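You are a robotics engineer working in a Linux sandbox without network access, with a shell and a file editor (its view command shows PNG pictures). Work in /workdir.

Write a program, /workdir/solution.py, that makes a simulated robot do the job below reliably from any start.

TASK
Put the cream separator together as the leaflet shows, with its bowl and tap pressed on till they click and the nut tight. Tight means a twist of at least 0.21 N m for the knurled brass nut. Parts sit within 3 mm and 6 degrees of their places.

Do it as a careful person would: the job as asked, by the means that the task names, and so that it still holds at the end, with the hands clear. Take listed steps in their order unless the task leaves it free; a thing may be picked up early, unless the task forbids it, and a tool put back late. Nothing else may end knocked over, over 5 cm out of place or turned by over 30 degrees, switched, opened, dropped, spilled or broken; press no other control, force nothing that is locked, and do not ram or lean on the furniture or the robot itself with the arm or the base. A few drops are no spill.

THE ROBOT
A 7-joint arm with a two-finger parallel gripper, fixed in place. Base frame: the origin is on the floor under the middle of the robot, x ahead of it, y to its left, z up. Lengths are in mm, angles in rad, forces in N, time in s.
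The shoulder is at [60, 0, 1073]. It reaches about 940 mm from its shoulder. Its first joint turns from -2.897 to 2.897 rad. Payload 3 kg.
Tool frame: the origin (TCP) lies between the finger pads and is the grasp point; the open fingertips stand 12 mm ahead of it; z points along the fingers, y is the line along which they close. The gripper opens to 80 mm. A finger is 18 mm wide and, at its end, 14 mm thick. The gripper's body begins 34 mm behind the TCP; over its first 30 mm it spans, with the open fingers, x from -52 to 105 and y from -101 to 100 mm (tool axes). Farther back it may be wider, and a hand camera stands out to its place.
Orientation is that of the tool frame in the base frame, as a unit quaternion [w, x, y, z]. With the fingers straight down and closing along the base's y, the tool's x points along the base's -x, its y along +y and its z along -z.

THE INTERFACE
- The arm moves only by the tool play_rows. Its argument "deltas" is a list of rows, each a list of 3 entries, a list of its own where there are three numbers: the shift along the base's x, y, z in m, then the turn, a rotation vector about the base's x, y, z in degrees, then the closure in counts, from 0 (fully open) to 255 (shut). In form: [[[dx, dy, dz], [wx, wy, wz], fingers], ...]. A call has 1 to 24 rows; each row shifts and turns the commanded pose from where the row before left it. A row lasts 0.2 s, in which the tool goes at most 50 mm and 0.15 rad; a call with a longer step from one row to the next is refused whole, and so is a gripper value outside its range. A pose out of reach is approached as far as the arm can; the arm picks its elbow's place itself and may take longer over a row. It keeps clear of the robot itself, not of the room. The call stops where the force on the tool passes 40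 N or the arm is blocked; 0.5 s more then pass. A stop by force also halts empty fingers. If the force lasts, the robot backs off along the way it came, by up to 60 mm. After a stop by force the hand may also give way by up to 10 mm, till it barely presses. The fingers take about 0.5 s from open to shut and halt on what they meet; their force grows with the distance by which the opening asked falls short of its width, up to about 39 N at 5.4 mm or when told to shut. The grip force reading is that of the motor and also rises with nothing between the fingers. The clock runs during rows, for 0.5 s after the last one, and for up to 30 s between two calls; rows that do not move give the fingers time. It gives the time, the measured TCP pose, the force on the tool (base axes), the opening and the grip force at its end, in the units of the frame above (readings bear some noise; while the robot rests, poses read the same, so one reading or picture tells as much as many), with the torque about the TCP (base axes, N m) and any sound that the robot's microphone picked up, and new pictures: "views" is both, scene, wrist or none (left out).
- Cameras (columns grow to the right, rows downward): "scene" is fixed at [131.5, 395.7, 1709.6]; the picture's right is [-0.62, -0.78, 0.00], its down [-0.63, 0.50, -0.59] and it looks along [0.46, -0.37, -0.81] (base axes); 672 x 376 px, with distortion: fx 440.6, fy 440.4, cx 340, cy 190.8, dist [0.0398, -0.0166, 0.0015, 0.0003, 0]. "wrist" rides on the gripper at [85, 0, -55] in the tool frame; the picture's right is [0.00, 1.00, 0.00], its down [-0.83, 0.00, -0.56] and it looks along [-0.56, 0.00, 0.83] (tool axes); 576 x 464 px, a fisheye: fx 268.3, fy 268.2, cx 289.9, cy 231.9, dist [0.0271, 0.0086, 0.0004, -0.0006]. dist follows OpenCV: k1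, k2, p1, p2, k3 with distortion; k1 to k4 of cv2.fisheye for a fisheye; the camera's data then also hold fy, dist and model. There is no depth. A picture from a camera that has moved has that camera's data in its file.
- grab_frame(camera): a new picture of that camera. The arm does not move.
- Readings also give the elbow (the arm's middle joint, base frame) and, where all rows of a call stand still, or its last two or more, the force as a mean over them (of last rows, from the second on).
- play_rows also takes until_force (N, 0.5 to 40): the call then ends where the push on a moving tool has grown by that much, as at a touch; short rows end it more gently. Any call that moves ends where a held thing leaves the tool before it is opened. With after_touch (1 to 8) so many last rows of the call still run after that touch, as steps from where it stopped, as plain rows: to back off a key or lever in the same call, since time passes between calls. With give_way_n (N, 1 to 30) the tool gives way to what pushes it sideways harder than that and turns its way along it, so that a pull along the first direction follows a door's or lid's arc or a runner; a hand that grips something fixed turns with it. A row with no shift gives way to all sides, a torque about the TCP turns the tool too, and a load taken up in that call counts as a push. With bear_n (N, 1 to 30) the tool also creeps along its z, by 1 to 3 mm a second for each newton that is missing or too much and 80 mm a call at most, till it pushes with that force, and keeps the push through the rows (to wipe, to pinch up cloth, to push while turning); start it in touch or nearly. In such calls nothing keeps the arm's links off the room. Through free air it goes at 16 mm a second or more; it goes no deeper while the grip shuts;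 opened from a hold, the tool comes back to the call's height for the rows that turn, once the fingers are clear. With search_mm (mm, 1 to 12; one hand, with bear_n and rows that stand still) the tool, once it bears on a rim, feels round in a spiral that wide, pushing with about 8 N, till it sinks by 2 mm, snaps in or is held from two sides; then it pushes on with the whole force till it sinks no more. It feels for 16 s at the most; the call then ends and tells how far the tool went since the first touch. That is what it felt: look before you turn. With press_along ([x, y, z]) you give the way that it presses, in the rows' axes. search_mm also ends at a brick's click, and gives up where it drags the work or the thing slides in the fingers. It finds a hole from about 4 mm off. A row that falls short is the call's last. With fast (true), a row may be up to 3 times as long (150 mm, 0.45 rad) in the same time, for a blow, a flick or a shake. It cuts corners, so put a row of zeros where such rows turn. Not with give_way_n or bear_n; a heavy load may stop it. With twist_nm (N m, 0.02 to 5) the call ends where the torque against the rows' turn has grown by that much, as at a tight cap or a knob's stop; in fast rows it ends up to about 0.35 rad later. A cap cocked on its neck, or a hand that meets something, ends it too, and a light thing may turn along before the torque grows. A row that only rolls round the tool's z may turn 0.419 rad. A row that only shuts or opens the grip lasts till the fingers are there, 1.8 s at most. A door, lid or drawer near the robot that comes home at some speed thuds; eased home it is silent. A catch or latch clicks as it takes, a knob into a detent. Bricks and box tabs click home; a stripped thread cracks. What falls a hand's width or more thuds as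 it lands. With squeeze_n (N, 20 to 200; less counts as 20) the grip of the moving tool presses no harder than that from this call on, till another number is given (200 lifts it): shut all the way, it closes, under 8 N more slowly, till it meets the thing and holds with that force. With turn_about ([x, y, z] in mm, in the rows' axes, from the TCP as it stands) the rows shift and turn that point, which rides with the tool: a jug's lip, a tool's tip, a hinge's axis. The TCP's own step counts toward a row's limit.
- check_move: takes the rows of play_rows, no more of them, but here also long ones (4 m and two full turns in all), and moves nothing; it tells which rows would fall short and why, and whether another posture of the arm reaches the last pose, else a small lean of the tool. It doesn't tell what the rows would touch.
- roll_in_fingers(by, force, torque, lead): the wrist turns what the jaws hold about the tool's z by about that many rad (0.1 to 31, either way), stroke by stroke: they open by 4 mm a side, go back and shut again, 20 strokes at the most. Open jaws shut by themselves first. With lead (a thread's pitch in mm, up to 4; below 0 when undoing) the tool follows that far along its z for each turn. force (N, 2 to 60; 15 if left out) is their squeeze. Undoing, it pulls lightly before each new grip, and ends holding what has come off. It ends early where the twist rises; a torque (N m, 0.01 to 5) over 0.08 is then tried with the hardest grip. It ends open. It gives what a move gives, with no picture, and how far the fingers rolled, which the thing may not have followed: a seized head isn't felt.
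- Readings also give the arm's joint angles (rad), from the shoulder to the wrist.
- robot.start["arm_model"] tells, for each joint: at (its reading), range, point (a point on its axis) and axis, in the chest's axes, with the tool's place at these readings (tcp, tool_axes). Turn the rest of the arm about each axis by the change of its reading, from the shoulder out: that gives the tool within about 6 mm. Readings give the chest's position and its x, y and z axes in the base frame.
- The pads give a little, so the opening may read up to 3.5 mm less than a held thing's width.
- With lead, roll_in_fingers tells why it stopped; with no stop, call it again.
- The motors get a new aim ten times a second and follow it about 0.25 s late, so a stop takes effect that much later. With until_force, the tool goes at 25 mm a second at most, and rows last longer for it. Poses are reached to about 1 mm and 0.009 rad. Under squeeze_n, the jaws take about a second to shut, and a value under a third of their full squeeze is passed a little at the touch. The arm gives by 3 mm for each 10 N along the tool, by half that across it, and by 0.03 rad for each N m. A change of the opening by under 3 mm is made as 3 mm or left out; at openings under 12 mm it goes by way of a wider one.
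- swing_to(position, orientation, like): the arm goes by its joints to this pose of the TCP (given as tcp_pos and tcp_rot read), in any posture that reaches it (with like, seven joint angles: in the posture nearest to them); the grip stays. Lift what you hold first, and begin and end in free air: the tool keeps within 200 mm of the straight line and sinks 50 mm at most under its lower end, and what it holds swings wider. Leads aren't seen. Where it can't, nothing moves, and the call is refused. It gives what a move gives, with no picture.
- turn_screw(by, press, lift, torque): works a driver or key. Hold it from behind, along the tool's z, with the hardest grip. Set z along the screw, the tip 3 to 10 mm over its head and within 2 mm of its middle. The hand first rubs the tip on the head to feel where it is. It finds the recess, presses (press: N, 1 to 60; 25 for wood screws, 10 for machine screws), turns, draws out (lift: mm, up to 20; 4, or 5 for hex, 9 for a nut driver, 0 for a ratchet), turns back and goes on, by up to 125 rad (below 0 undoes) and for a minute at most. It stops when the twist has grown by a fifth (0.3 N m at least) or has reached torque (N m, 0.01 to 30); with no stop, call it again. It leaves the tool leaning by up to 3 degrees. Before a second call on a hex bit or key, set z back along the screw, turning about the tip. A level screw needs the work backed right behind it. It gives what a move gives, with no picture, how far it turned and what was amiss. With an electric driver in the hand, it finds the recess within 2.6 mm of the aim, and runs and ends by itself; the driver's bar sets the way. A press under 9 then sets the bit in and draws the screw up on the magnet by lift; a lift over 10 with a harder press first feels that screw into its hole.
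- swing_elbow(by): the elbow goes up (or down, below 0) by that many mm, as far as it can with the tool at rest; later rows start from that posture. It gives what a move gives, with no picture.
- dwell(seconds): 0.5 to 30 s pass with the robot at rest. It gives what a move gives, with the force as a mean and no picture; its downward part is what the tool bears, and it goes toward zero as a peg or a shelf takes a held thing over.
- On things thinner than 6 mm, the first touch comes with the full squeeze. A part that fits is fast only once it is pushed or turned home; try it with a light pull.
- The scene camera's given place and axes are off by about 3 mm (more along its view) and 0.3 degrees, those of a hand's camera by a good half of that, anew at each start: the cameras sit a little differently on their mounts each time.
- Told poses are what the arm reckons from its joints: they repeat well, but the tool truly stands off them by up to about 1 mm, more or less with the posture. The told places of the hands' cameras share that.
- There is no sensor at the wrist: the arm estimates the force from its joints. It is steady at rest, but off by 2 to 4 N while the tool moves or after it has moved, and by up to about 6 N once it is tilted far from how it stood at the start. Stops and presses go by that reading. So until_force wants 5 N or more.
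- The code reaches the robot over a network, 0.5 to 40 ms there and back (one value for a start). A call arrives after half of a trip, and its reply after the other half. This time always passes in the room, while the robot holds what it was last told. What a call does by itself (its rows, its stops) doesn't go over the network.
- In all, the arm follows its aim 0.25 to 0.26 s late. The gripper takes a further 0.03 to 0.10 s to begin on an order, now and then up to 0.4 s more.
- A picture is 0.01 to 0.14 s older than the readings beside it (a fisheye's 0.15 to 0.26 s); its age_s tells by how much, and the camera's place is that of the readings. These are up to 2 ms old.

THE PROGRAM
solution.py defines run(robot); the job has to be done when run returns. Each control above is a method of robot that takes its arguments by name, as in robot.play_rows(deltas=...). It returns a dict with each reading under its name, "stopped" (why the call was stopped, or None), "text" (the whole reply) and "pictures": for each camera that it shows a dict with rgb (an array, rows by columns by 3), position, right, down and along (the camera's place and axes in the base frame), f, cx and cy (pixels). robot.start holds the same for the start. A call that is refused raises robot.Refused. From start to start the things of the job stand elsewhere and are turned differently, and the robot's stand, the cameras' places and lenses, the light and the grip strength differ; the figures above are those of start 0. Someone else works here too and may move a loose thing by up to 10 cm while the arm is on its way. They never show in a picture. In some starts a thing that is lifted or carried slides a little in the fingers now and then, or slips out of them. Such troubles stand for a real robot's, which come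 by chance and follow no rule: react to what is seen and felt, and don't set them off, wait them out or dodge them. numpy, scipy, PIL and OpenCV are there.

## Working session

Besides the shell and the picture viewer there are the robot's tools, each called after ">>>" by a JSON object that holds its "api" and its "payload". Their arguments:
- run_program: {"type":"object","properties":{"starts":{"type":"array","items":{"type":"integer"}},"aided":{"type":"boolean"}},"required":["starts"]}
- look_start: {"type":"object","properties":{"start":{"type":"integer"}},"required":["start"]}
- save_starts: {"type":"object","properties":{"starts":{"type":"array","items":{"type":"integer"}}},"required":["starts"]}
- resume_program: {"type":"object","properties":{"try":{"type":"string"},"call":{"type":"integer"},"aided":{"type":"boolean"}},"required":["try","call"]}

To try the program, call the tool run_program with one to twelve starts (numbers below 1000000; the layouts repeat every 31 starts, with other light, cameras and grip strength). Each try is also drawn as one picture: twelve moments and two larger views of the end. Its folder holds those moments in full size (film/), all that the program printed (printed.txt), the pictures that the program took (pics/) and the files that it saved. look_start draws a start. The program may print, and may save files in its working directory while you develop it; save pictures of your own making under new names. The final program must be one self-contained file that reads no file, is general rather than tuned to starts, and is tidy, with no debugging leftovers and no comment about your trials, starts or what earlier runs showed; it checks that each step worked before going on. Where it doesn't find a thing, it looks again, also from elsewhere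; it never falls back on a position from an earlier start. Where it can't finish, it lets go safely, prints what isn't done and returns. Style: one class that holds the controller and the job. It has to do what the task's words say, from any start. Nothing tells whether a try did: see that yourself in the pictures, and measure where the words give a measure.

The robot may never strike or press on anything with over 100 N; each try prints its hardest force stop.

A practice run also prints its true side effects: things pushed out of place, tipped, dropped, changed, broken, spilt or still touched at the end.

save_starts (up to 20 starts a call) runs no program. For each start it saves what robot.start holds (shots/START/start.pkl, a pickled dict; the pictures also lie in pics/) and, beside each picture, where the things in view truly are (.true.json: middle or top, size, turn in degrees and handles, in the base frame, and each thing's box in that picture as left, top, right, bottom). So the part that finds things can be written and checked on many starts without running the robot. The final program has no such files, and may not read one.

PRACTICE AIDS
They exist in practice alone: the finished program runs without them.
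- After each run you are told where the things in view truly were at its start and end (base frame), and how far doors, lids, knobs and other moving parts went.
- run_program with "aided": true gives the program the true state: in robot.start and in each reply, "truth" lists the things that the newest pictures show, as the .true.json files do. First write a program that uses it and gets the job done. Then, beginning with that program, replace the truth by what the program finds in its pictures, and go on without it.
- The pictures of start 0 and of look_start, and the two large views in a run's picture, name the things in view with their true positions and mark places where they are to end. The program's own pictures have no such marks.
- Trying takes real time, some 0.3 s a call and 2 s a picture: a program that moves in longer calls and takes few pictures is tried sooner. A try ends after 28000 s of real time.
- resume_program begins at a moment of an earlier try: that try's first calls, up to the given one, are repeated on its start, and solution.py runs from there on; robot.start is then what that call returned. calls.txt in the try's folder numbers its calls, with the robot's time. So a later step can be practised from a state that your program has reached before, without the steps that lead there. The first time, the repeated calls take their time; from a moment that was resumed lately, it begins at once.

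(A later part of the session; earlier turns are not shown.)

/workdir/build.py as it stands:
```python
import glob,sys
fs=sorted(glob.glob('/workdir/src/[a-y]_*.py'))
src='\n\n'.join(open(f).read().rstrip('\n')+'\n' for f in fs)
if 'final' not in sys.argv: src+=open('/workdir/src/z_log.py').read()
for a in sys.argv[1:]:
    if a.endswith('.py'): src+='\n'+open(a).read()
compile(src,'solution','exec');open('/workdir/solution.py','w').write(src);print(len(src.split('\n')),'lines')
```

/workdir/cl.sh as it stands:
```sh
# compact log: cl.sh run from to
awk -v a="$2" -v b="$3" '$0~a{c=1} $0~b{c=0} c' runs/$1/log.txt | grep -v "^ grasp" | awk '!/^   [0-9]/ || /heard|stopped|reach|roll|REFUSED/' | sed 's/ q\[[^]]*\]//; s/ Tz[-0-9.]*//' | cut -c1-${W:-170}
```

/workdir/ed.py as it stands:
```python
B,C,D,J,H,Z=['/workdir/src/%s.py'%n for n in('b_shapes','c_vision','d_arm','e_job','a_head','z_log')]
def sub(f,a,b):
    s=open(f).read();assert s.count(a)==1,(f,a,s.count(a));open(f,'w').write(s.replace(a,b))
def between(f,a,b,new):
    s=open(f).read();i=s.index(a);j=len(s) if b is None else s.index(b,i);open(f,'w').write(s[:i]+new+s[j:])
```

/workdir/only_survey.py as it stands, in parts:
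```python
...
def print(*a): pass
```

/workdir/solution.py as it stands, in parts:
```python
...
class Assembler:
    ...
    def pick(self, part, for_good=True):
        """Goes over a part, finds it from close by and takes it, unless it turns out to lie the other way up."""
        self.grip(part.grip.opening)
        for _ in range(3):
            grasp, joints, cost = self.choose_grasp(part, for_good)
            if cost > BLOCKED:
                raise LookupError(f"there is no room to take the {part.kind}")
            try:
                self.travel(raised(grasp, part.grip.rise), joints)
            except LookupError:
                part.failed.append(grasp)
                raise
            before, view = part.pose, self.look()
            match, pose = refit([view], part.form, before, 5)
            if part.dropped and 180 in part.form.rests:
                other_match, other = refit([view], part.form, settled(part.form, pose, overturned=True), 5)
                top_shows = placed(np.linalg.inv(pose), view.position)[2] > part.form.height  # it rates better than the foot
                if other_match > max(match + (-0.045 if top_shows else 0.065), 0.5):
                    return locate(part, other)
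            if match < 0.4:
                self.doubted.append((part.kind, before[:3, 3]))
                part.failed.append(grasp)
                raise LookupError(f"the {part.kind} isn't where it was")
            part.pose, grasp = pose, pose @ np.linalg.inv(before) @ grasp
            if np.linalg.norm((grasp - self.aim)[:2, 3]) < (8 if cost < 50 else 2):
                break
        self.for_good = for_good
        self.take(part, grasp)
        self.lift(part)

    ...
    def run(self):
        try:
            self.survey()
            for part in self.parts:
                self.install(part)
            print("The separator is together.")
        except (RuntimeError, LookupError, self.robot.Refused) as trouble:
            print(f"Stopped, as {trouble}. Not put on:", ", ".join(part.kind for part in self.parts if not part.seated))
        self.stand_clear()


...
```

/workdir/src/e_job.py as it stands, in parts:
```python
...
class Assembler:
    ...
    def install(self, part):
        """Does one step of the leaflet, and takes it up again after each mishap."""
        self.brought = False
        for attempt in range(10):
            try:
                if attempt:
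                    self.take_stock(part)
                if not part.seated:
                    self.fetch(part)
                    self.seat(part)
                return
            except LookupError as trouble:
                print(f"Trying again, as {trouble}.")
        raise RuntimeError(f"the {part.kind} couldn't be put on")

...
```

```bash
cd /workdir && cp -r src tmp/src_030 && for r in $(ls -d runs/030*); do s=$(grep -E " roll_ " $r/log.txt | sed -E 's/.*fingers rolled: (-?[0-9.]+); strokes: ([0-9]+)(.*)/\1\3/' | sed 's/; stopped: the twist at the wrist rose to the torque asked for/ STOP/; s/10.001/10/' | tr '\n' ' '); echo "$(basename $r) $s snaps $(grep -c 'heard: snap' $r/log.txt) other: $(grep -o 'heard: [a-z ,]*' $r/log.txt | grep -v snap | sort | uniq -c | tr '\n' ' ')"; done; for r in 030_start1044 029_start1036; do W=170 bash cl.sh $r 'install yellow' 'install chamber' | tail -14; done; python3 t_st.py 030 | tail -30
```

```text
030_start1040 10 10 10 7.854 STOP  snaps 2 other: 
030_start1041 10 10 10 7.592 STOP  snaps 2 other: 
030_start1042 10 10 10 7.784 STOP  snaps 2 other: 
030_start1044 10 10 10 8.133 STOP  snaps 2 other: 
030_start1045 10 10 10 7.732 STOP  snaps 2 other: 
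030_start1046 10 10 10 8.133 STOP  snaps 2 other: 
030_start1047 10 10 10 7.61 STOP  snaps 2 other: 
030_start1048 10 10 10 7.784 STOP  snaps 2 other: 
030_start1049 10 10 10 7.802 STOP  snaps 2 other: 
030_start1051 10 10 10 8.412 STOP  snaps 2 other:       1 heard: thud 
030_start1052 10 10 10 7.749 STOP  snaps 2 other: 
install yellow spout
pick yellow spout
 fit ['yellow spout'] held n251 0.87 at [738.9  45.8 740. ] d [ 1.2 -2.   0. ] rot [0. 0. 0.] tilt 0.0
 fit ['yellow spout']  n251 0.90 at [738.9  45.7 740. ] d [-0. -0.  0.] rot [0.  0.  4.5] tilt 0.0
take yellow spout
 fit ['yellow spout'] held n256 0.83 at [737.6  45.6 782.9] d [-0.9  1.3 -0.2] rot [ 0.1 -0.3  0.5] tilt 0.6
 fit ['yellow spout'] held n256 0.82 at [737.5  45.6 782.9] d [-0.9  1.4 -0.2] rot [ 0.1 -0.3  0.7] tilt 0.6
seat yellow spout
lower yellow spout
 fit ['yellow spout'] held n261 0.84 at [551.1 410.8 908.3] d [-0.2  0.4 -0.1] rot [ 0.5  0.1 -0.2] tilt 0.6
 fit ['yellow spout'] held n261 0.84 at [551.  410.8 908.3] d [-0.2  0.4 -0.1] rot [ 0.5  0.1 -0.2] tilt 0.6
   263 563.8 play_8 [529.5, 464.3, 912.1] F[-1.3, -0.4, 2.1] w2.1 g43 stopped in row 8: touch
release yellow spout
 fit ['yellow spout']  n266 0.84 at [552.2 410.7 882.1] d [0.4 0.4 0.1] rot [ 0.1 -0.1 -1.2] tilt 0.1
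install yellow spout
pick yellow spout
 fit ['yellow spout'] held n277 0.90 at [745.7  77.6 740. ] d [ 0.3 -0.2  0. ] rot [0. 0. 0.] tilt 0.0
 fit ['yellow spout']  n277 0.90 at [745.8  77.6 740. ] d [0. 0. 0.] rot [0.  0.  1.9] tilt 0.0
take yellow spout
 fit ['yellow spout'] held n281 0.78 at [742.1  76.8 782.3] d [-2.8  1.7 -0.8] rot [ 1.  -0.3 -1.9] tilt 1.3
 fit ['yellow spout'] held n281 0.78 at [741.9  76.9 782.4] d [-2.9  1.9 -0.7] rot [ 1.1 -0.2 -0.9] tilt 1.3
seat yellow spout
lower yellow spout
 fit ['yellow spout'] held n286 0.79 at [621.6 410.8 908.5] d [-0.1  0.6  0.3] rot [0.2 0.2 0.2] tilt 0.4
 fit ['yellow spout'] held n286 0.78 at [621.5 410.9 908.5] d [-0.1  0.8  0.4] rot [0.2 0.2 0.7] tilt 0.4
   288 641.1 play_8 [593.5, 458.9, 911.5] F[-1.4, 0.8, 1.6] w0.3 g43 stopped in row 8: touch
release yellow spout
 fit ['yellow spout']  n291 0.87 at [623.3 409.  882.3] d [ 0.8 -0.6  0.3] rot [ 0.2 -0.  -1.2] tilt 0.2
held float 40 [0.45 0.67 0.73] [(0.45, '0_start10', '283'), (0.45, '0_start10', '288'), (0.45, '0_start10', '320'), (0.48, '0_start10', '315')] maxd 9 maxr 7
held base 36 [0.62 0.73 0.8 ] [(0.05, '0_start10', '35'), (0.48, '0_start10', '41'), (0.67, '0_start10', '39'), (0.67, '0_start10', '47')] maxd 9 maxr 6
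held white disc 178 [0.67 0.69 0.73] [(0.63, '0_start10', '46'), (0.65, '0_start10', '125'), (0.65, '0_start10', '85'), (0.66, '0_start10', '130')] maxd 8 maxr 2
held red disc 33 [0.71 0.74 0.77] [(0.7, '0_start10', '165'), (0.71, '0_start10', '149'), (0.71, '0_start10', '168'), (0.72, '0_start10', '163')] maxd 1 maxr 1
held hood 36 [0.62 0.68 0.72] [(0.59, '0_start10', '178'), (0.61, '0_start10', '188'), (0.62, '0_start10', '164'), (0.62, '0_start10', '174')] maxd 8 maxr 1
held nut 49 [0.64 0.71 0.78] [(0.02, '0_start10', '192'), (0.63, '0_start10', '197'), (0.63, '0_start10', '216'), (0.65, '0_start10', '193')] maxd 8 maxr 4
held blue spout 34 [0.74 0.79 0.88] [(0.73, '0_start10', '215'), (0.73, '0_start10', '271'), (0.74, '0_start10', '234'), (0.74, '0_start10', '241')] maxd 5 maxr 7
held yellow spout 34 [0.8  0.82 0.85] [(0.74, '0_start10', '259'), (0.77, '0_start10', '230'), (0.81, '0_start10', '249'), (0.81, '0_start10', '252')] maxd 5 maxr 5
held chamber 39 [0.68 0.72 0.77] [(0.67, '0_start10', '22'), (0.68, '0_start10', '254'), (0.68, '0_start10', '254'), (0.69, '0_start10', '266')] maxd 3 maxr 1
held tank 34 [0.64 0.66 0.71] [(0.61, '0_start10', '303'), (0.63, '0_start10', '308'), (0.65, '0_start10', '312'), (0.66, '0_start10', '314')] maxd 10 maxr 5
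held tap 36 [0.72 0.78 0.79] [(0.46, '0_start10', '372'), (0.69, '0_start10', '342'), (0.73, '0_start10', '317'), (0.73, '0_start10', '319')] maxd 10 maxr 6
sits base 11 off [0.82 0.98 1.08] z [-0.5  0.1  0.4] match [0.8  0.85]
sits white disc 55 off [0.32 0.63 0.82] z [-0.5  0.   0.9] match [0.56 0.65]
sits red disc 11 off [0.28 0.41 0.58] z [-0.2 -0.1  0.2] match [0.65 0.69]
sits hood 11 off [0.42 0.64 0.78] z [-0.1  0.1  0.7] match [0.79 0.81]
sits nut 11 off [0.14 0.41 0.5 ] z [0.  0.1 0.2] match [0.73 0.84]
sits blue spout 11 off [0.81 0.98 1.4 ] z [-0.2  0.2  0.5] match [0.77 0.81]
sits yellow spout 11 off [0.4  0.58 0.61] z [-0.1  0.1  0.3] match [0.82 0.84]
sits chamber 11 off [0.51 0.76 0.81] z [-0.6 -0.3  0.1] match [0.83 0.87]
sits float 12 off [0.79 1.52 2.24] z [-0.7  0.2  1.5] match [0.59 0.81]
sits tank 11 off [0.5  1.36 1.46] z [-0.5  0.1  0.5] match [0.76 0.81]
sits tap 11 off [0.22 0.64 0.71] z [-0.5 -0.2  0. ] match [0.65 0.74]
```

```bash
cd /workdir && cat t_st.py | head -30; for r in $(ls -d runs/029* runs/030*); do echo "$(basename $r) $(grep -E "^ fit \['(nut|chamber|float|tank)'\]  n" $r/log.txt | sed -E "s/ fit \['([a-z])[a-z]*'\]  n[0-9]+ ([0-9.]+) at \[ *([-0-9.]+) +([-0-9.]+) +([0-9.]+) *\].*tilt/\1 \3,\4,\5 t/" | tr '\n' '|')"; done
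```

```text
import re,glob,sys,collections,numpy as np
np.set_printoptions(suppress=True,precision=2,linewidth=200)
H=collections.defaultdict(list);S=collections.defaultdict(list)
for f in sorted(sum([glob.glob('runs/%s_start*/log.txt'%r) for r in sys.argv[1:]],[])):
    best={};prev=''
    for l in open(f):
        m=re.match(r" fit \['(.*?)'\] (held)? n(\d+) ([\d.]+) at \[(.*?)\] d \[(.*?)\] rot \[(.*?)\]",l)
        if l.startswith(('release','pick','find','install','mend','set_aside')): prev=l.split()[0]
        if not m: continue
        d=np.array(m[6].split(),float);r=np.array(m[7].split(),float)
        if m[2]: best[m[1],m[3]]=max(best.get((m[1],m[3]),(0,)),(float(m[4]),f[5:16],m[3],np.linalg.norm(d),np.linalg.norm(r)))
        elif prev=='release': S[m[1]].append((np.hypot(*d[:2]),d[2],float(m[4]),f[5:16],m[3]))
    for (k,n),v in best.items(): H[k].append(v)
for k,v in H.items():
    v.sort();print('held',k,len(v),np.percentile([x[0] for x in v],[5,25,50]),[(x[0],x[1][2:],x[2]) for x in v[:4]],'maxd %.0f maxr %.0f'%(max(x[3] for x in v),max(x[4] for x in v)))
for k,v in S.items():
    v=sorted(x for x in v if x[2]>.45);print('sits',k,len(v),'off',np.percentile([x[0] for x in v],[50,90,100]),'z',np.percentile([x[1] for x in v],[0,50,100]),'match',np.percentile([x[2] for x in v],[0,50]))
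029_start1025 n 551.4,268.9,906.5 t 0.1|c 551.5,268.3,901.4 t 0.1|f 551.8,268.2,923.6 t 0.6|t 551.4,268.7,941.6 t 0.1|
029_start1026 n 552.,267.8,906.4 t 0.3|c 552.4,267.5,901.7 t 0.1|f 552.4,268.,923.7 t 0.2|t 551.2,267.8,942.1 t 0.1|
029_start1027 n 623.,269.,906.5 t 0.6|c 623.,269.,902.1 t 0.0|f 623.6,269.4,924.3 t 0.4|t 622.2,268.6,942.3 t 0.1|
029_start1028 n 481.1,410.7,906.6 t 0.1|c 481.5,410.6,901.9 t 0.1|f 481.7,410.6,924. t 0.4|t 479.6,410.7,942.4 t 0.1|
029_start1030 n 587.2,445.7,906.6 t 0.2|c 587.3,445.7,901.9 t 0.0|f 587.9,446.3,924. t 0.0|t 586.9,445.,942.1 t 0.0|
029_start1033 n 622.5,267.1,906.4 t 0.3|c 622.3,266.1,901.6 t 0.0|f 622.7,265.8,923.6 t 0.7|t 621.1,265.6,941.9 t 0.1|
029_start1035 n 409.9,481.1,906.7 t 0.5|c 409.6,481.4,902.1 t 0.2|f 410.5,481.8,924.4 t 0.4|t 409.8,480.4,942.3 t 0.2|
029_start1036 n 622.2,409.7,906.5 t 0.7|c 622.6,409.6,902. t 0.1|f 623.3,410.3,924.3 t 0.2|t 621.6,409.4,942.2 t 0.1|
029_start1037 n 480.1,199.3,906.6 t 0.3|c 480.,199.8,901.8 t 0.1|f 480.2,199.8,923.6 t 0.0|t 479.5,199.,941.8 t 0.1|
029_start1038 n 480.3,199.9,906.6 t 0.3|c 479.6,199.5,902. t 0.1|f 480.4,200.2,924.4 t 0.1|t 479.5,199.6,942.3 t 0.1|
030_start1040 n 679.8,-199.8,906.4 t 0.1|c 679.4,-199.6,901.6 t 0.0|f 680.3,-200.,924. t 0.1|t 679.5,-200.1,942.3 t 0.0|
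030_start1041 n 480.2,200.2,906.5 t 0.3|c 479.7,199.7,901.6 t 0.1|f 480.1,200.2,924.2 t 0.1|t 479.8,199.9,942.2 t 0.2|
030_start1042 n 479.7,299.8,906.6 t 0.4|c 479.4,299.5,901.7 t 0.2|f 479.6,300.3,924.3 t 0.2|t 478.5,298.9,941.9 t 0.2|
030_start1044 n 551.7,410.2,906.5 t 0.4|c 552.5,410.2,901.9 t 0.1|f 552.9,410.9,924.2 t 0.4|t 551.3,410.6,942.2 t 0.1|
030_start1045 n 409.7,480.8,906.6 t 0.3|c 410.6,480.5,901.7 t 0.1|f 410.8,481.1,923.8 t 0.2|t 409.5,480.7,941.8 t 0.1|
030_start1046 n 622.1,409.9,906.4 t 0.3|c 623.,409.8,902. t 0.1|f 623.3,410.4,924.4 t 0.2|t 620.9,410.3,941.8 t 0.1|
030_start1047 n 529.7,150.4,906.4 t 0.2|c 529.3,149.7,901.4 t 0.1|f 531.5,149.3,925.5 t 1.3|f 530.5,150.8,923.3 t 0.9|t 528.7,150.7,942.5 t 0.2|
030_start1048 n 551.4,339.8,906.5 t 0.1|c 551.7,339.6,901.8 t 0.1|f 552.,339.4,923.6 t 0.3|t 551.3,339.5,942.1 t 0.1|
030_start1049 n 579.5,100.1,906.4 t 0.5|c 579.7,99.9,902.1 t 0.1|f 580.3,100.,923.8 t 0.3|t 579.2,100.1,941.8 t 0.1|
030_start1051 n 629.8,149.8,906.4 t 0.2|c 629.7,149.5,901.6 t 0.2|f 630.4,150.1,924.5 t 0.4|t 629.,150.1,941.5 t 0.0|
030_start1052 n 410.3,480.9,906.6 t 0.5|c 411.2,480.6,902.1 t 0.1|f 411.7,481.2,924.3 t 0.3|t 410.4,480.5,942.1 t 0.1|
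```

```bash
cd /workdir && cat runs/0{14,17,19,20,21,26,29,30}_*/printed.txt | grep -E "Trying|Stopped" | sed 's/Trying again, as //' | sort | uniq -c | sort -rn | head -30; head -20 t_sl.py; grep -B1 -h "tap slipped" runs/0{19,20,21,26,29,30}_*/log.txt | grep -v '^!!' | cut -c1-200
```

```text
     21 there is no room to take the float.
     13 there is no room to take the yellow spout.
     12 the float isn't where it was.
     12 the arm was stopped on its way.
      9 the fingers didn't get hold of the nut.
      8 the nut slipped out of the fingers.
      8 the fingers didn't get hold of the float.
      8 the base slipped out of the fingers.
      7 there is no room to take the tap.
      7 there is no room to take the blue spout.
      7 the nut doesn't sit as it should.
      6 the yellow spout slipped out of the fingers.
      6 the tap isn't to be seen.
      5 there is no room to take the nut.
      5 the float isn't in the fingers.
      4 Stopped, as the float couldn't be put on. Not put on: float, tank, tap
      3 the tap slipped out of the fingers.
      3 the hood isn't where it was.
      3 the chamber slipped out of the fingers.
      3 the base isn't where it was.
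      3 Stopped, as the nut couldn't be put on. Not put on: nut, blue spout, yellow spout, chamber, float, tank, tap
      2 the white disc isn't where it was.
      2 the white disc isn't in the fingers.
      2 the tank slipped out of the fingers.
      2 the tank doesn't sit as it should.
      2 the nut isn't where it was.
      2 the nut isn't in the fingers.
      2 the hood slipped out of the fingers.
      2 the float isn't to be seen.
      2 the float doesn't sit as it should.
import glob,re
for f in sorted(glob.glob('runs/0*/log.txt')):
    L=open(f).read().split('\n');kind=None;z0=None;t0=None;ph=''
    for i,l in enumerate(L):
        if l.startswith(('take ','pick ')): kind=l[5:]
        if re.match(r'^[a-z]',l): ph=l.split()[0]
        m=re.match(r'   (\d+) ([\d.]+) (\S+) \[(.*?)\] F.* w([\d.]+) g(\d+)',l)
        if not m: continue
        z=float(m[4].split(',')[2]);g=int(m[6])
        if g>10 and z0 is None: z0,t0=z,float(m[2])
        if g<5: z0=None
        if 'left the tool' in l and z0: print(f[5:17],m[1],kind,ph,m[3],'h %.0f t %.1f'%(z-z0,float(m[2])-t0),'thud' if 'thud' in l else '',re.findall(r'row \d+',l))
 fit ['tap'] held n332 0.36 at [ 479.7  291.2 1046.5] d [-7.5 -0.3 -3.4] rot [-0.1 -0.   0. ] tilt 0.1
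--
   360 742.9 play_3 [802.1, 155.3, 894.4] F[-0.2, 1.1, 0.1] Tz0.01 w0.0 g30 q[0.21, 0.87, -0.0, 1.21, 0.0, 1.07, -0.58] stopped in row 3: the held thing left the tool; the commanded pose is now the me
```

```bash
cd /workdir && python3 - <<'E'
import sys; sys.path.insert(0,'/workdir')
from ed import *
sub(J,"        except (RuntimeError, LookupError, self.robot.Refused) as trouble:\n            print(f\"Stopped","        except (RuntimeError, LookupError, ValueError, self.robot.Refused) as trouble:\n            print(f\"Stopped")
sub(J,"  # it rates better than the foot","  # a top has more edges than a foot")
E
python3 build.py final && python3 - <<'E'
import ast,re
s=open('/workdir/solution.py').read();t=ast.parse(s)
names=[n.name for n in ast.walk(t) if isinstance(n,(ast.FunctionDef,ast.ClassDef))]+[x.id for n in t.body if isinstance(n,ast.Assign) for x in n.targets]
print('used once:',[n for n in names if len(re.findall(r'\b'+n+r'\b',s))<2])
print('classes:',[n.name for n in ast.walk(t) if isinstance(n,ast.ClassDef)])
print('longest line',max(map(len,s.split('\n'))),'over 130:',sum(len(l)>130 for l in s.split('\n')))
for f in ast.walk(t):
    if isinstance(f,ast.FunctionDef):
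        st={n.id for n in ast.walk(f) if isinstance(n,ast.Name) and isinstance(n.ctx,ast.Store)}|{a.arg for a in f.args.args}
        ld={n.id for n in ast.walk(f) if isinstance(n,ast.Name) and isinstance(n.ctx,ast.Load)}
        if st-ld-{'_','self'}: print('unused in',f.name,st-ld-{'_','self'})
E
grep -nE "open\(|pickle|truth|import |print\(" solution.py; grep -n "#" solution.py | grep -v -- "-----" | cut -c1-190; awk 'length>130{print FNR": "length}' solution.py | tr '\n' ' '
```

```text
1401 lines
used once: ['__init__']
classes: ['Assembler']
longest line 137 over 130: 8
8:import re
9:from itertools import product
10:from types import SimpleNamespace
12:import cv2
13:import numpy as np
14:from scipy.spatial.distance import cdist
15:from scipy.spatial.transform import Rotation
1376:                print(f"Trying again, as {trouble}.")
1386:            print(f"The hand isn't clear, as {trouble}.")
1393:            print("The separator is together.")
1395:            print(f"Stopped, as {trouble}. Not put on:", ", ".join(part.kind for part in self.parts if not part.seated))
19:HAND = 210                           # from the wrist to the TCP
20:STRETCHED = 0.6                      # the elbow's angle (rad) at which the reach ends
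21:WRIST_REACH = (275, 706)             # handy distances of the wrist from the shoulder
22:SWIVELS = (0, -0.5, 0.5, -1.0, 1.0)  # angles (rad) of the third joint that are tried
23:BLOCKED = 1000                       # from this cost on a pose isn't clear
81:# Hues as log(R/G) and log(G/B), less those of the table's wood, and how far they may be off.
244:# Places to survey the table from: degrees round from the stand, mm short of it, and the hand's turn.
576:    limits[5, 0] = -0.15  # farther back the wrist flips over
1162:                top_shows = placed(np.linalg.inv(pose), view.position)[2] > part.form.height  # a top has more edges than a foot
1306:            self.move(raised(self.aim, 50), 10)  # as it topples, it may lean on the hand
191: 135 211: 134 724: 132 786: 133 985: 131 1073: 136 1113: 137 1294: 131 
```

>>> {"api": "run_program", "payload": {"starts": [3100,3101,3106,3108,3109,3111,3116,3120,3127,3130,3104,3123]}}

```text
start 3100: the program ran to its end; ended at 737 s after 377 calls; force stops 0; side effects: none; picture: runs/031_start3100/film.png
truly, at the start (base frame, mm): white cone disc middle [529.0, 270.0, 779.0], turned -93.0 degrees; white cone disc middle [524.0, 178.0, 779.0], turned -93.0 degrees; white cone disc middle [519.0, 86.0, 779.0], turned -93.0 degrees; white cone disc middle [621.0, 265.0, 779.0], turned -93.0 degrees; white cone disc middle [616.0, 173.0, 779.0], turned -93.0 degrees; red top disc middle [611.0, 81.0, 784.0], turned -93.0 degrees; separator bowl hood middle [820.0, 1.0, 769.0], turned -107.0 degrees; blue skim milk spout middle [572.0, -280.0, 753.0], turned 91.0 degrees; yellow cream spout middle [572.0, -483.0, 753.0], turned -172.0 degrees; white float chamber middle [544.0, -70.0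, 763.0], turned -177.0 degrees; orange float middle [764.0, -274.0, 751.0], turned -140.0 degrees; separator milk tank middle [783.0, -482.0, 785.0], turned -73.0 degrees; separator bowl base middle [776.0, 150.0, 777.0], turned 27.0 degrees; knurled brass nut middle [787.0, 288.0, 746.0], turned -103.0 degrees; black milk tap middle [785.0, 359.0, 794.0], turned -115.0 degrees
truly, at the end (base frame, mm): blue skim milk spout middle [712.0, -76.0, 875.0], turned -144.0 degrees; yellow cream spout middle [710.0, -131.0, 895.0], turned -34.0 degrees; white float chamber middle [730.0, -100.0, 925.0], turned 63.0 degrees; separator milk tank middle [729.0, -100.0, 987.0], turned -73.0 degrees; black milk tap middle [729.0, -100.0, 1006.0], turned -136.0 degrees; cream separator crank middle [842.0, -100.0, 777.0], turned to 0.0 degrees (shut 0.0, open 360.0); cream separator leaflet middle [1012.0, -33.0, 873.0], turned -80.0 degrees
truly, parts that move: cream separator crank turns from 0 (shut) to 360 (open) degrees: 0 at the start, 0 to 0 on the way, 0 at the end
Trying again, as the base isn't where it was.
The separator is together.

start 3101: the program ran to its end; ended at 727 s after 361 calls; force stops 0; side effects: none; picture: runs/031_start3101/film.png
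truly, at the start (base frame, mm): white cone disc middle [274.0, 435.0, 779.0], turned -36.0 degrees; white cone disc middle [348.0, 381.0, 779.0], turned -36.0 degrees; white cone disc middle [423.0, 326.0, 779.0], turned -36.0 degrees; white cone disc middle [329.0, 509.0, 779.0], turned -36.0 degrees; white cone disc middle [403.0, 455.0, 779.0], turned -36.0 degrees; red top disc middle [477.0, 401.0, 784.0], turned -36.0 degrees; separator bowl hood middle [642.0, 480.0, 769.0], turned -48.0 degrees; blue skim milk spout middle [649.0, 100.0, 753.0], turned 159.0 degrees; yellow cream spout middle [819.0, -68.0, 753.0], turned 46.0 degrees; white float chamber middle [495.0, 209.0, 763.0], turned -50.0 degrees; orange float middle [736.0, 439.0, 751.0], turned 1.0 degrees; separator milk tank middle [964.0, 83.0, 785.0], turned -34.0 degrees; separator bowl base middle [228.0, 585.0, 777.0], turned 35.0 degrees; knurled brass nut middle [556.0, 668.0, 746.0], turned 158.0 degrees; black milk tap middle [453.0, 585.0, 794.0], turned -20.0 degrees; disc holder middle [376.0, 418.0, 768.0], turned -36.0 degrees
truly, at the end (base frame, mm): blue skim milk spout middle [628.0, 309.0, 875.0], turned -99.0 degrees; yellow cream spout middle [664.0, 268.0, 895.0], turned 9.0 degrees; white float chamber middle [658.0, 304.0, 925.0], turned -10.0 degrees; separator milk tank middle [657.0, 304.0, 987.0], turned -66.0 degrees; black milk tap middle [657.0, 304.0, 1006.0], turned -40.0 degrees; cream separator crank middle [737.0, 384.0, 777.0], turned to 0.0 degrees (shut 0.0, open 360.0)
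truly, parts that move: cream separator crank turns from 0 (shut) to 360 (open) degrees: 0 at the start, 0 to 0 on the way, 0 at the end
Trying again, as the hood isn't where it was.
The separator is together.

start 3106: the program ran to its end; ended at 795 s after 385 calls; force stops 0; side effects: none; picture: runs/031_start3106/film.png
truly, at the start (base frame, mm): white cone disc middle [327.0, 566.0, 779.0], turned -88.0 degrees; white cone disc middle [330.0, 474.0, 779.0], turned -88.0 degrees; white cone disc middle [334.0, 382.0, 779.0], turned -88.0 degrees; white cone disc middle [419.0, 569.0, 779.0], turned -88.0 degrees; white cone disc middle [422.0, 477.0, 779.0], turned -88.0 degrees; red top disc middle [426.0, 385.0, 784.0], turned -88.0 degrees; separator bowl hood middle [700.0, 444.0, 769.0], turned -172.0 degrees; blue skim milk spout middle [395.0, 20.0, 753.0], turned -124.0 degrees; yellow cream spout middle [402.0, -210.0, 753.0], turned -174.0 degrees; white float chamber middle [390.0, 236.0, 763.0], turned 113.0 degrees; orange float middle [604.0, 292.0, 751.0], turned 137.0 degrees; separator milk tank middle [595.0, -245.0, 785.0], turned 2.0 degrees; separator bowl base middle [522.0, 448.0, 777.0], turned -89.0 degrees; knurled brass nut middle [600.0, 385.0, 746.0], turned -44.0 degrees; black milk tap middle [575.0, 571.0, 794.0], turned -100.0 degrees; cream separator crank middle [642.0, 150.0, 777.0], turned to 0.0 degrees (shut 0.0, open 360.0)
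truly, at the end (base frame, mm): blue skim milk spout middle [513.0, 174.0, 875.0], turned -144.0 degrees; yellow cream spout middle [509.0, 119.0, 895.0], turned -33.0 degrees; white float chamber middle [530.0, 149.0, 925.0], turned 118.0 degrees; separator milk tank middle [529.0, 148.0, 987.0], turned 52.0 degrees; black milk tap middle [529.0, 148.0, 1006.0], turned -130.0 degrees; cream separator crank middle [642.0, 150.0, 777.0], turned to 0.0 degrees (shut 0.0, open 360.0); cream separator leaflet middle [812.0, 110.0, 873.0], turned -98.0 degrees
truly, parts that move: cream separator crank turns from 0 (shut) to 360 (open) degrees: 0 at the start, 0 to 0 on the way, 0 at the end
Trying again, as the blue spout slipped out of the fingers.
Trying again, as the yellow spout slipped out of the fingers.
Trying again, as the yellow spout slipped out of the fingers.
The separator is together.

start 3108: the program ran to its end; ended at 752 s after 351 calls; force stops 0; side effects: none; picture: runs/031_start3108/film.png
truly, at the start (base frame, mm): white cone disc middle [26.0, 563.0, 779.0], turned -45.0 degrees; white cone disc middle [91.0, 498.0, 779.0], turned -45.0 degrees; white cone disc middle [157.0, 433.0, 779.0], turned -45.0 degrees; white cone disc middle [91.0, 628.0, 779.0], turned -45.0 degrees; white cone disc middle [156.0, 564.0, 779.0], turned -45.0 degrees; red top disc middle [221.0, 499.0, 784.0], turned -45.0 degrees; separator bowl hood middle [351.0, 556.0, 769.0], turned 68.0 degrees; blue skim milk spout middle [571.0, 269.0, 753.0], turned 118.0 degrees; yellow cream spout middle [613.0, 21.0, 753.0], turned -141.0 degrees; white float chamber middle [346.0, 351.0, 763.0], turned -26.0 degrees; orange float middle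 [694.0, 404.0, 751.0], turned 79.0 degrees; separator milk tank middle [751.0, 169.0, 785.0], turned -134.0 degrees; separator bowl base middle [548.0, 525.0, 777.0], turned 51.0 degrees; knurled brass nut middle [293.0, 643.0, 746.0], turned -24.0 degrees; black milk tap middle [209.0, 731.0, 794.0], turned -42.0 degrees; disc holder middle [124.0, 531.0, 768.0], turned -45.0 degrees
truly, at the end (base frame, mm): blue skim milk spout middle [452.0, 415.0, 875.0], turned -99.0 degrees; yellow cream spout middle [488.0, 375.0, 895.0], turned 11.0 degrees; white float chamber middle [481.0, 410.0, 925.0], turned -16.0 degrees; separator milk tank middle [480.0, 410.0, 987.0], turned -114.0 degrees; black milk tap middle [480.0, 410.0, 1006.0], turned -51.0 degrees; cream separator crank middle [560.0, 490.0, 777.0], turned to 0.0 degrees (shut 0.0, open 360.0)
truly, parts that move: cream separator crank turns from 0 (shut) to 360 (open) degrees: 0 at the start, 0 to 0 on the way, 0 at the end
Trying again, as the hood slipped out of the fingers.
Trying again, as the tap slipped out of the fingers.
The separator is together.

start 3109: the program ran to its end; ended at 695 s after 344 calls; force stops 0; side effects: none; picture: runs/031_start3109/film.png
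truly, at the start (base frame, mm): white cone disc middle [-18.0, 669.0, 779.0], turned -48.0 degrees; white cone disc middle [43.0, 600.0, 779.0], turned -48.0 degrees; white cone disc middle [105.0, 532.0, 779.0], turned -48.0 degrees; white cone disc middle [51.0, 730.0, 779.0], turned -48.0 degrees; white cone disc middle [112.0, 661.0, 779.0], turned -48.0 degrees; red top disc middle [173.0, 593.0, 784.0], turned -48.0 degrees; separator bowl hood middle [290.0, 537.0, 769.0], turned -6.0 degrees; blue skim milk spout middle [452.0, 264.0, 753.0], turned 134.0 degrees; yellow cream spout middle [557.0, 82.0, 753.0], turned -110.0 degrees; white float chamber middle [227.0, 354.0, 763.0], turned -103.0 degrees; orange float middle [578.0, 510.0, 751.0], turned -108.0 degrees; separator milk tank middle [707.0, 245.0, 785.0], turned -47.0 degrees; separator bowl base middle [385.0, 709.0, 777.0], turned -49.0 degrees; knurled brass nut middle [166.0, 837.0, 746.0], turned 134.0 degrees; black milk tap middle [229.0, 724.0, 794.0], turned -65.0 degrees; cream separator crank middle [489.0, 560.0, 777.0], turned to 0.0 degrees (shut 0.0, open 360.0)
truly, at the end (base frame, mm): blue skim milk spout middle [381.0, 486.0, 875.0], turned -99.0 degrees; yellow cream spout middle [417.0, 445.0, 895.0], turned 11.0 degrees; white float chamber middle [410.0, 481.0, 925.0], turned 167.0 degrees; separator milk tank middle [410.0, 479.0, 987.0], turned -17.0 degrees; black milk tap middle [410.0, 479.0, 1006.0], turned -74.0 degrees; cream separator crank middle [489.0, 560.0, 777.0], turned to 0.0 degrees (shut 0.0, open 360.0)
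truly, parts that move: cream separator crank turns from 0 (shut) to 360 (open) degrees: 0 at the start, 0 to 0 on the way, 0 at the end
The separator is together.

start 3111: the program ran to its end; ended at 767 s after 376 calls; force stops 0; side effects: none; picture: runs/031_start3111/film.png
truly, at the start (base frame, mm): white cone disc middle [233.0, 550.0, 779.0], turned -44.0 degrees; white cone disc middle [299.0, 486.0, 779.0], turned -44.0 degrees; white cone disc middle [365.0, 422.0, 779.0], turned -44.0 degrees; white cone disc middle [297.0, 616.0, 779.0], turned -44.0 degrees; white cone disc middle [363.0, 552.0, 779.0], turned -44.0 degrees; red top disc middle [429.0, 488.0, 784.0], turned -44.0 degrees; separator bowl hood middle [532.0, 567.0, 769.0], turned 38.0 degrees; blue skim milk spout middle [621.0, 204.0, 753.0], turned 130.0 degrees; yellow cream spout middle [752.0, 59.0, 753.0], turned -148.0 degrees; white float chamber middle [475.0, 307.0, 763.0], turned -29.0 degrees; orange float middle [812.0, 367.0, 751.0], turned 140.0 degrees; separator milk tank middle [947.0, 184.0, 785.0], turned -46.0 degrees; separator bowl base middle [429.0, 641.0, 777.0], turned -5.0 degrees; knurled brass nut middle [329.0, 751.0, 746.0], turned -11.0 degrees; black milk tap middle [471.0, 783.0, 794.0], turned -12.0 degrees
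truly, at the end (base frame, mm): blue skim milk spout middle [593.0, 415.0, 875.0], turned -101.0 degrees; yellow cream spout middle [630.0, 374.0, 895.0], turned 10.0 degrees; white float chamber middle [623.0, 409.0, 925.0], turned -29.0 degrees; separator milk tank middle [621.0, 409.0, 987.0], turned -87.0 degrees; black milk tap middle [621.0, 409.0, 1006.0], turned -132.0 degrees; cream separator crank middle [701.0, 490.0, 777.0], turned to 0.0 degrees (shut 0.0, open 360.0); cream separator leaflet middle [831.0, 618.0, 873.0], turned -47.0 degrees
truly, parts that move: cream separator crank turns from 0 (shut) to 360 (open) degrees: 0 at the start, 0 to 0 on the way, 0 at the end
Trying again, as the blue spout isn't where it was.
The separator is together.

start 3116: the program ran to its end; ended at 730 s after 357 calls; force stops 0; side effects: none; picture: runs/031_start3116/film.png
truly, at the start (base frame, mm): white cone disc middle [60.0, 578.0, 779.0], turned -29.0 degrees; white cone disc middle [140.0, 533.0, 779.0], turned -29.0 degrees; white cone disc middle [221.0, 488.0, 779.0], turned -29.0 degrees; white cone disc middle [105.0, 658.0, 779.0], turned -29.0 degrees; white cone disc middle [185.0, 613.0, 779.0], turned -29.0 degrees; red top disc middle [266.0, 568.0, 784.0], turned -29.0 degrees; separator bowl hood middle [432.0, 649.0, 769.0], turned 125.0 degrees; blue skim milk spout middle [410.0, 290.0, 753.0], turned 135.0 degrees; yellow cream spout middle [543.0, 156.0, 753.0], turned -162.0 degrees; white float chamber middle [298.0, 389.0, 763.0], turned 132.0 degrees; orange float middle [559.0, 518.0, 751.0], turned 65.0 degrees; separator milk tank middle [664.0, 334.0, 785.0], turned -46.0 degrees; separator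 bowl base middle [343.0, 795.0, 777.0], turned 152.0 degrees; knurled brass nut middle [280.0, 733.0, 746.0], turned 162.0 degrees; black milk tap middle [210.0, 856.0, 794.0], turned -46.0 degrees
truly, at the end (base frame, mm): blue skim milk spout middle [381.0, 486.0, 875.0], turned -101.0 degrees; yellow cream spout middle [416.0, 445.0, 895.0], turned 10.0 degrees; white float chamber middle [410.0, 481.0, 925.0], turned 152.0 degrees; separator milk tank middle [410.0, 481.0, 987.0], turned 5.0 degrees; black milk tap middle [410.0, 481.0, 1006.0], turned -57.0 degrees; cream separator crank middle [489.0, 560.0, 777.0], turned to 0.0 degrees (shut 0.0, open 360.0)
truly, parts that move: cream separator crank turns from 0 (shut) to 360 (open) degrees: 0 at the start, 0 to 0 on the way, 0 at the end
Trying again, as the blue spout isn't where it was.
The separator is together.

start 3120: the program ran to its end; ended at 936 s after 429 calls; force stops 0; side effects: sep cream on the floor; picture: runs/031_start3120/film.png
truly, at the start (base frame, mm): white cone disc middle [218.0, 550.0, 779.0], turned -47.0 degrees; white cone disc middle [280.0, 482.0, 779.0], turned -47.0 degrees; white cone disc middle [343.0, 414.0, 779.0], turned -47.0 degrees; white cone disc middle [285.0, 612.0, 779.0], turned -47.0 degrees; white cone disc middle [348.0, 544.0, 779.0], turned -47.0 degrees; red top disc middle [410.0, 477.0, 784.0], turned -47.0 degrees; separator bowl hood middle [534.0, 584.0, 769.0], turned 102.0 degrees; blue skim milk spout middle [612.0, 226.0, 753.0], turned -68.0 degrees; yellow cream spout middle [760.0, 32.0, 753.0], turned -130.0 degrees; white float chamber middle [441.0, 325.0, 763.0], turned 150.0 degrees; orange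 float middle [706.0, 537.0, 751.0], turned 147.0 degrees; separator milk tank middle [914.0, 179.0, 785.0], turned 23.0 degrees; separator bowl base middle [505.0, 768.0, 777.0], turned 143.0 degrees; knurled brass nut middle [601.0, 648.0, 746.0], turned 68.0 degrees; black milk tap middle [454.0, 668.0, 794.0], turned -78.0 degrees
truly, at the end (base frame, mm): separator bowl hood middle [622.0, 410.0, 878.0], turned 79.0 degrees; blue skim milk spout middle [593.0, 415.0, 875.0], turned -99.0 degrees; white float chamber middle [441.0, 325.0, 763.0], turned 150.0 degrees; orange float middle [737.0, 157.0, 751.0], turned -95.0 degrees; separator milk tank middle [914.0, 179.0, 785.0], turned 23.0 degrees; knurled brass nut middle [622.0, 410.0, 913.0], turned 19.0 degrees; black milk tap middle [454.0, 668.0, 794.0], turned -78.0 degrees; disc holder middle [314.0, 513.0, 768.0], turned -47.0 degrees
truly, parts that move: cream separator crank turns from 0 (shut) to 360 (open) degrees: 0 at the start, 0 to 0 on the way, 0 at the end
Trying again, as the yellow spout slipped out of the fingers.
Trying again, as the yellow spout isn't to be seen.
Trying again, as the yellow spout isn't to be seen.
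Trying again, as the yellow spout isn't to be seen.
Trying again, as the yellow spout isn't to be seen.
Trying again, as the yellow spout isn't to be seen.
Trying again, as the yellow spout isn't to be seen.
Trying again, as the yellow spout isn't to be seen.
Trying again, as the yellow spout isn't to be seen.
Trying again, as the yellow spout isn't to be seen.
Stopped, as the yellow spout couldn't be put on. Not put on: yellow spout, chamber, float, tank, tap

start 3127: the program ran to its end; ended at 720 s after 357 calls; force stops 0; side effects: none; picture: runs/031_start3127/film.png
truly, at the start (base frame, mm): white cone disc middle [136.0, 465.0, 779.0], turned -44.0 degrees; white cone disc middle [202.0, 401.0, 779.0], turned -44.0 degrees; white cone disc middle [267.0, 336.0, 779.0], turned -44.0 degrees; white cone disc middle [201.0, 531.0, 779.0], turned -44.0 degrees; white cone disc middle [266.0, 466.0, 779.0], turned -44.0 degrees; red top disc middle [332.0, 402.0, 784.0], turned -44.0 degrees; separator bowl hood middle [439.0, 646.0, 769.0], turned 27.0 degrees; blue skim milk spout middle [616.0, 171.0, 753.0], turned 126.0 degrees; yellow cream spout middle [690.0, -21.0, 753.0], turned -137.0 degrees; white float chamber middle [419.0, 257.0, 763.0], turned 99.0 degrees; orange float middle [725.0, 346.0, 751.0], turned -163.0 degrees; separator milk tank middle [857.0, 102.0, 785.0], turned -49.0 degrees; separator bowl base middle [544.0, 486.0, 777.0], turned -163.0 degrees; knurled brass nut middle [429.0, 542.0, 746.0], turned 4.0 degrees; black milk tap middle [308.0, 647.0, 794.0], turned -43.0 degrees; disc holder middle [234.0, 433.0, 768.0], turned -44.0 degrees
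truly, at the end (base frame, mm): blue skim milk spout middle [522.0, 344.0, 875.0], turned -99.0 degrees; yellow cream spout middle [559.0, 304.0, 895.0], turned 11.0 degrees; white float chamber middle [551.0, 339.0, 925.0], turned 79.0 degrees; separator milk tank middle [550.0, 339.0, 987.0], turned 11.0 degrees; black milk tap middle [550.0, 339.0, 1006.0], turned -72.0 degrees; cream separator crank middle [631.0, 419.0, 777.0], turned to 0.0 degrees (shut 0.0, open 360.0)
truly, parts that move: cream separator crank turns from 0 (shut) to 360 (open) degrees: 0 at the start, 0 to 0 on the way, 0 at the end
Trying again, as the tank slipped out of the fingers.
Trying again, as the tank slipped out of the fingers.
The separator is together.

start 3130: the program ran to its end; ended at 687 s after 340 calls; force stops 0; side effects: none; picture: runs/031_start3130/film.png
truly, at the start (base frame, mm): white cone disc middle [126.0, 497.0, 779.0], turned -52.0 degrees; white cone disc middle [183.0, 424.0, 779.0], turned -52.0 degrees; white cone disc middle [240.0, 352.0, 779.0], turned -52.0 degrees; white cone disc middle [199.0, 553.0, 779.0], turned -52.0 degrees; white cone disc middle [256.0, 481.0, 779.0], turned -52.0 degrees; red top disc middle [313.0, 409.0, 784.0], turned -52.0 degrees; separator bowl hood middle [462.0, 575.0, 769.0], turned -9.0 degrees; blue skim milk spout middle [551.0, 134.0, 753.0], turned 128.0 degrees; yellow cream spout middle [698.0, -64.0, 753.0], turned -136.0 degrees; white float chamber middle [417.0, 232.0, 763.0], turned 22.0 degrees; orange float middle [647.0, 256.0, 751.0], turned -126.0 degrees; separator milk tank middle [843.0, 86.0, 785.0], turned -137.0 degrees; separator bowl base middle [490.0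, 717.0, 777.0], turned -178.0 degrees; knurled brass nut middle [303.0, 667.0, 746.0], turned 10.0 degrees; black milk tap middle [381.0, 777.0, 794.0], turned -58.0 degrees; disc holder middle [219.0, 453.0, 768.0], turned -52.0 degrees
truly, at the end (base frame, mm): blue skim milk spout middle [522.0, 344.0, 875.0], turned -99.0 degrees; yellow cream spout middle [559.0, 303.0, 895.0], turned 12.0 degrees; white float chamber middle [552.0, 339.0, 925.0], turned -8.0 degrees; separator milk tank middle [551.0, 339.0, 987.0], turned -98.0 degrees; black milk tap middle [551.0, 339.0, 1006.0], turned -87.0 degrees; cream separator crank middle [631.0, 419.0, 777.0], turned to 0.0 degrees (shut 0.0, open 360.0)
truly, parts that move: cream separator crank turns from 0 (shut) to 360 (open) degrees: 0 at the start, 0 to 0 on the way, 0 at the end
The separator is together.

start 3104: the program ran to its end; ended at 663 s after 326 calls; force stops 0; side effects: none; picture: runs/031_start3104/film.png
truly, at the start (base frame, mm): white cone disc middle [188.0, 433.0, 779.0], turned -44.0 degrees; white cone disc middle [254.0, 369.0, 779.0], turned -44.0 degrees; white cone disc middle [320.0, 305.0, 779.0], turned -44.0 degrees; white cone disc middle [252.0, 499.0, 779.0], turned -44.0 degrees; white cone disc middle [318.0, 435.0, 779.0], turned -44.0 degrees; red top disc middle [384.0, 371.0, 784.0], turned -44.0 degrees; separator bowl hood middle [545.0, 483.0, 769.0], turned 94.0 degrees; blue skim milk spout middle [604.0, 59.0, 753.0], turned 131.0 degrees; yellow cream spout middle [756.0, -110.0, 753.0], turned 93.0 degrees; white float chamber middle [441.0, 239.0, 763.0], turned -150.0 degrees; orange float middle [764.0, 124.0, 751.0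], turned 38.0 degrees; separator milk tank middle [939.0, 44.0, 785.0], turned -129.0 degrees; separator bowl base middle [512.0, 643.0, 777.0], turned -40.0 degrees; knurled brass nut middle [373.0, 536.0, 746.0], turned 90.0 degrees; black milk tap middle [459.0, 540.0, 794.0], turned -44.0 degrees
truly, at the end (base frame, mm): blue skim milk spout middle [593.0, 273.0, 875.0], turned -99.0 degrees; yellow cream spout middle [629.0, 232.0, 895.0], turned 9.0 degrees; white float chamber middle [622.0, 269.0, 925.0], turned -90.0 degrees; separator milk tank middle [621.0, 269.0, 987.0], turned -159.0 degrees; black milk tap middle [621.0, 269.0, 1006.0], turned -74.0 degrees; cream separator crank middle [702.0, 348.0, 777.0], turned to 0.0 degrees (shut 0.0, open 360.0)
truly, parts that move: cream separator crank turns from 0 (shut) to 360 (open) degrees: 0 at the start, 0 to 0 on the way, 0 at the end
The separator is together.

start 3123: the program ran to its end; ended at 703 s after 339 calls; force stops 0; side effects: none; picture: runs/031_start3123/film.png
truly, at the start (base frame, mm): white cone disc middle [248.0, 572.0, 779.0], turned -50.0 degrees; white cone disc middle [307.0, 501.0, 779.0], turned -50.0 degrees; white cone disc middle [365.0, 431.0, 779.0], turned -50.0 degrees; white cone disc middle [319.0, 631.0, 779.0], turned -50.0 degrees; white cone disc middle [377.0, 560.0, 779.0], turned -50.0 degrees; red top disc middle [436.0, 489.0, 784.0], turned -50.0 degrees; separator bowl hood middle [623.0, 564.0, 769.0], turned 32.0 degrees; blue skim milk spout middle [636.0, 161.0, 753.0], turned 172.0 degrees; yellow cream spout middle [810.0, -47.0, 753.0], turned 109.0 degrees; white float chamber middle [466.0, 340.0, 763.0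], turned -42.0 degrees; orange float middle [759.0, 452.0, 751.0], turned 136.0 degrees; separator milk tank middle [937.0, 184.0, 785.0], turned -131.0 degrees; separator bowl base middle [482.0, 674.0, 777.0], turned -121.0 degrees; knurled brass nut middle [538.0, 607.0, 746.0], turned -4.0 degrees; black milk tap middle [387.0, 743.0, 794.0], turned -47.0 degrees
truly, at the end (base frame, mm): blue skim milk spout middle [593.0, 415.0, 875.0], turned -99.0 degrees; yellow cream spout middle [629.0, 374.0, 895.0], turned 12.0 degrees; white float chamber middle [622.0, 410.0, 925.0], turned -61.0 degrees; separator milk tank middle [623.0, 409.0, 987.0], turned -152.0 degrees; black milk tap middle [623.0, 409.0, 1006.0], turned -67.0 degrees; cream separator crank middle [702.0, 489.0, 777.0], turned to 0.0 degrees (shut 0.0, open 360.0)
truly, parts that move: cream separator crank turns from 0 (shut) to 360 (open) degrees: 0 at the start, 0 to 0 on the way, 0 at the end
The separator is together.
```

```bash
cd /workdir && cp -r src tmp/src_031 && cp solution.py tmp/solution_031.py && ls runs/031_start3120 runs/031_start3120/film; ls runs/031_start3120/pics | grep png | tail -60 | tr '\n' ' '; sed -n 262,300p runs/031_start3120/calls.txt | tr '\n' ';'; cat vf.py | head -30
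```

```text
runs/031_start3120:
calls.txt
film
film.png
pics
printed.txt
solution.py

runs/031_start3120/film:
00_0s.png
01_46s.png
02_85s.png
03_109s.png
04_136s.png
05_194s.png
06_242s.png
07_337s.png
08_490s.png
09_620s.png
10_863s.png
11_936s.png
319_wrist.png 321_wrist.png 323_wrist.png 328_wrist.png 333_wrist.png 335_wrist.png 337_wrist.png 339_wrist.png 341_wrist.png 344_wrist.png 348_wrist.png 353_wrist.png 355_wrist.png 357_wrist.png 359_wrist.png 361_wrist.png 364_wrist.png 366_wrist.png 371_wrist.png 373_wrist.png 375_wrist.png 377_wrist.png 379_wrist.png 382_wrist.png 386_wrist.png 391_wrist.png 393_wrist.png 395_wrist.png 397_wrist.png 399_wrist.png 402_wrist.png 404_wrist.png 409_wrist.png 411_wrist.png 413_wrist.png 415_wrist.png 417_wrist.png 419_wrist.png 424_wrist.png 429_wrist.png 431_wrist.png 433_wrist.png 435_wrist.png 437_wrist.png 439_wrist.png 441_wrist.png 447_wrist.png 449_wrist.png 451_wrist.png 453_wrist.png 455_wrist.png 457_wrist.png 459_wrist.png 464_wrist.png 466_wrist.png 468_wrist.png 471_wrist.png 473_wrist.png 475_wrist.png 477_wrist.png 262 572.1 s play_rows;263 572.8 s play_rows;264 575.3 s play_rows;265 576.3 s play_rows;266 579.4 s play_rows;267 580.1 s play_rows;268 581.8 s play_rows;269 582.5 s play_rows;270 583.4 s play_rows;271 586.3 s swing_to;272 587.0 s play_rows;273 590.4 s swing_to;274 591.9 s play_rows;275 594.3 s swing_to;276 595.8 s play_rows;277 601.8 s swing_to;278 602.6 s play_rows;279 605.8 s swing_to;280 607.3 s play_rows;281 615.0 s swing_to;282 615.8 s play_rows;283 619.9 s play_rows;284 623.7 s swing_to;285 624.6 s play_rows;286 625.3 s play_rows;287 629.1 s play_rows;288 629.8 s play_rows;289 631.8 s swing_to;290 632.5 s play_rows;291 633.2 s play_rows;292 636.0 s swing_to;293 636.7 s play_rows;294 638.4 s swing_to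;295 639.1 s play_rows;296 645.0 s swing_to;297 645.7 s play_rows;298 648.8 s swing_to;299 650.3 s play_rows;300 658.0 s swing_to;from dev import *
import json
def load_run(run):
    F=pickle.load(open('runs/%s/fits.pkl'%run,'rb'));V={f['n']:f['view'] for f in F if 'view' in f};return V,[f for f in F if 'kind' in f]
def getview(run,V,n):
    p=lib0.load(sorted(glob.glob('runs/%s/pics/*_wrist.png'%run),key=lambda f:int(f.split('/')[-1].split('_')[0]))[sorted(V).index(n)-len(V)]);v=make_view(p);v.rgb=p['rgb'];vars(v).update(V[n]);mask_hand(v,v.tool,v.width);return v
if __name__=='__main__':
    ims=[];size=int(os.environ.get('SZ',400))
    for a in sys.argv[1:]:
        run,ns=a.split(':');V,F=load_run(run)
        for n in map(int,ns.split(',')):
            v=getview(run,V,n);fs=[f for f in F if f['n']==n and f['kind']]
            if not fs: im=cv2.resize(draw(v,k=1),(size,size))
            else:
                f=fs[-1];form=SHAPES[f['kind'][0]];c=placed(f['pose'],np.array([0,0,form.height/2]));h=max(form.radius,form.height/2)*float(os.environ.get('Z',1.5))*268/np.linalg.norm(c-v.position)
                im=draw(v,[] if 'RAW' in os.environ else [(SHAPES[g['kind'][0]],g['pose']) for g in fs],crop=(c,min(h,280)),size=size)
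            cv2.putText(im,'%s:%d'%(run[4:],n),(4,14),0,.5,(0,0,255),1);ims.append(im)
    grid(ims,int(os.environ.get('C',3)),'tmp/a.png')
```

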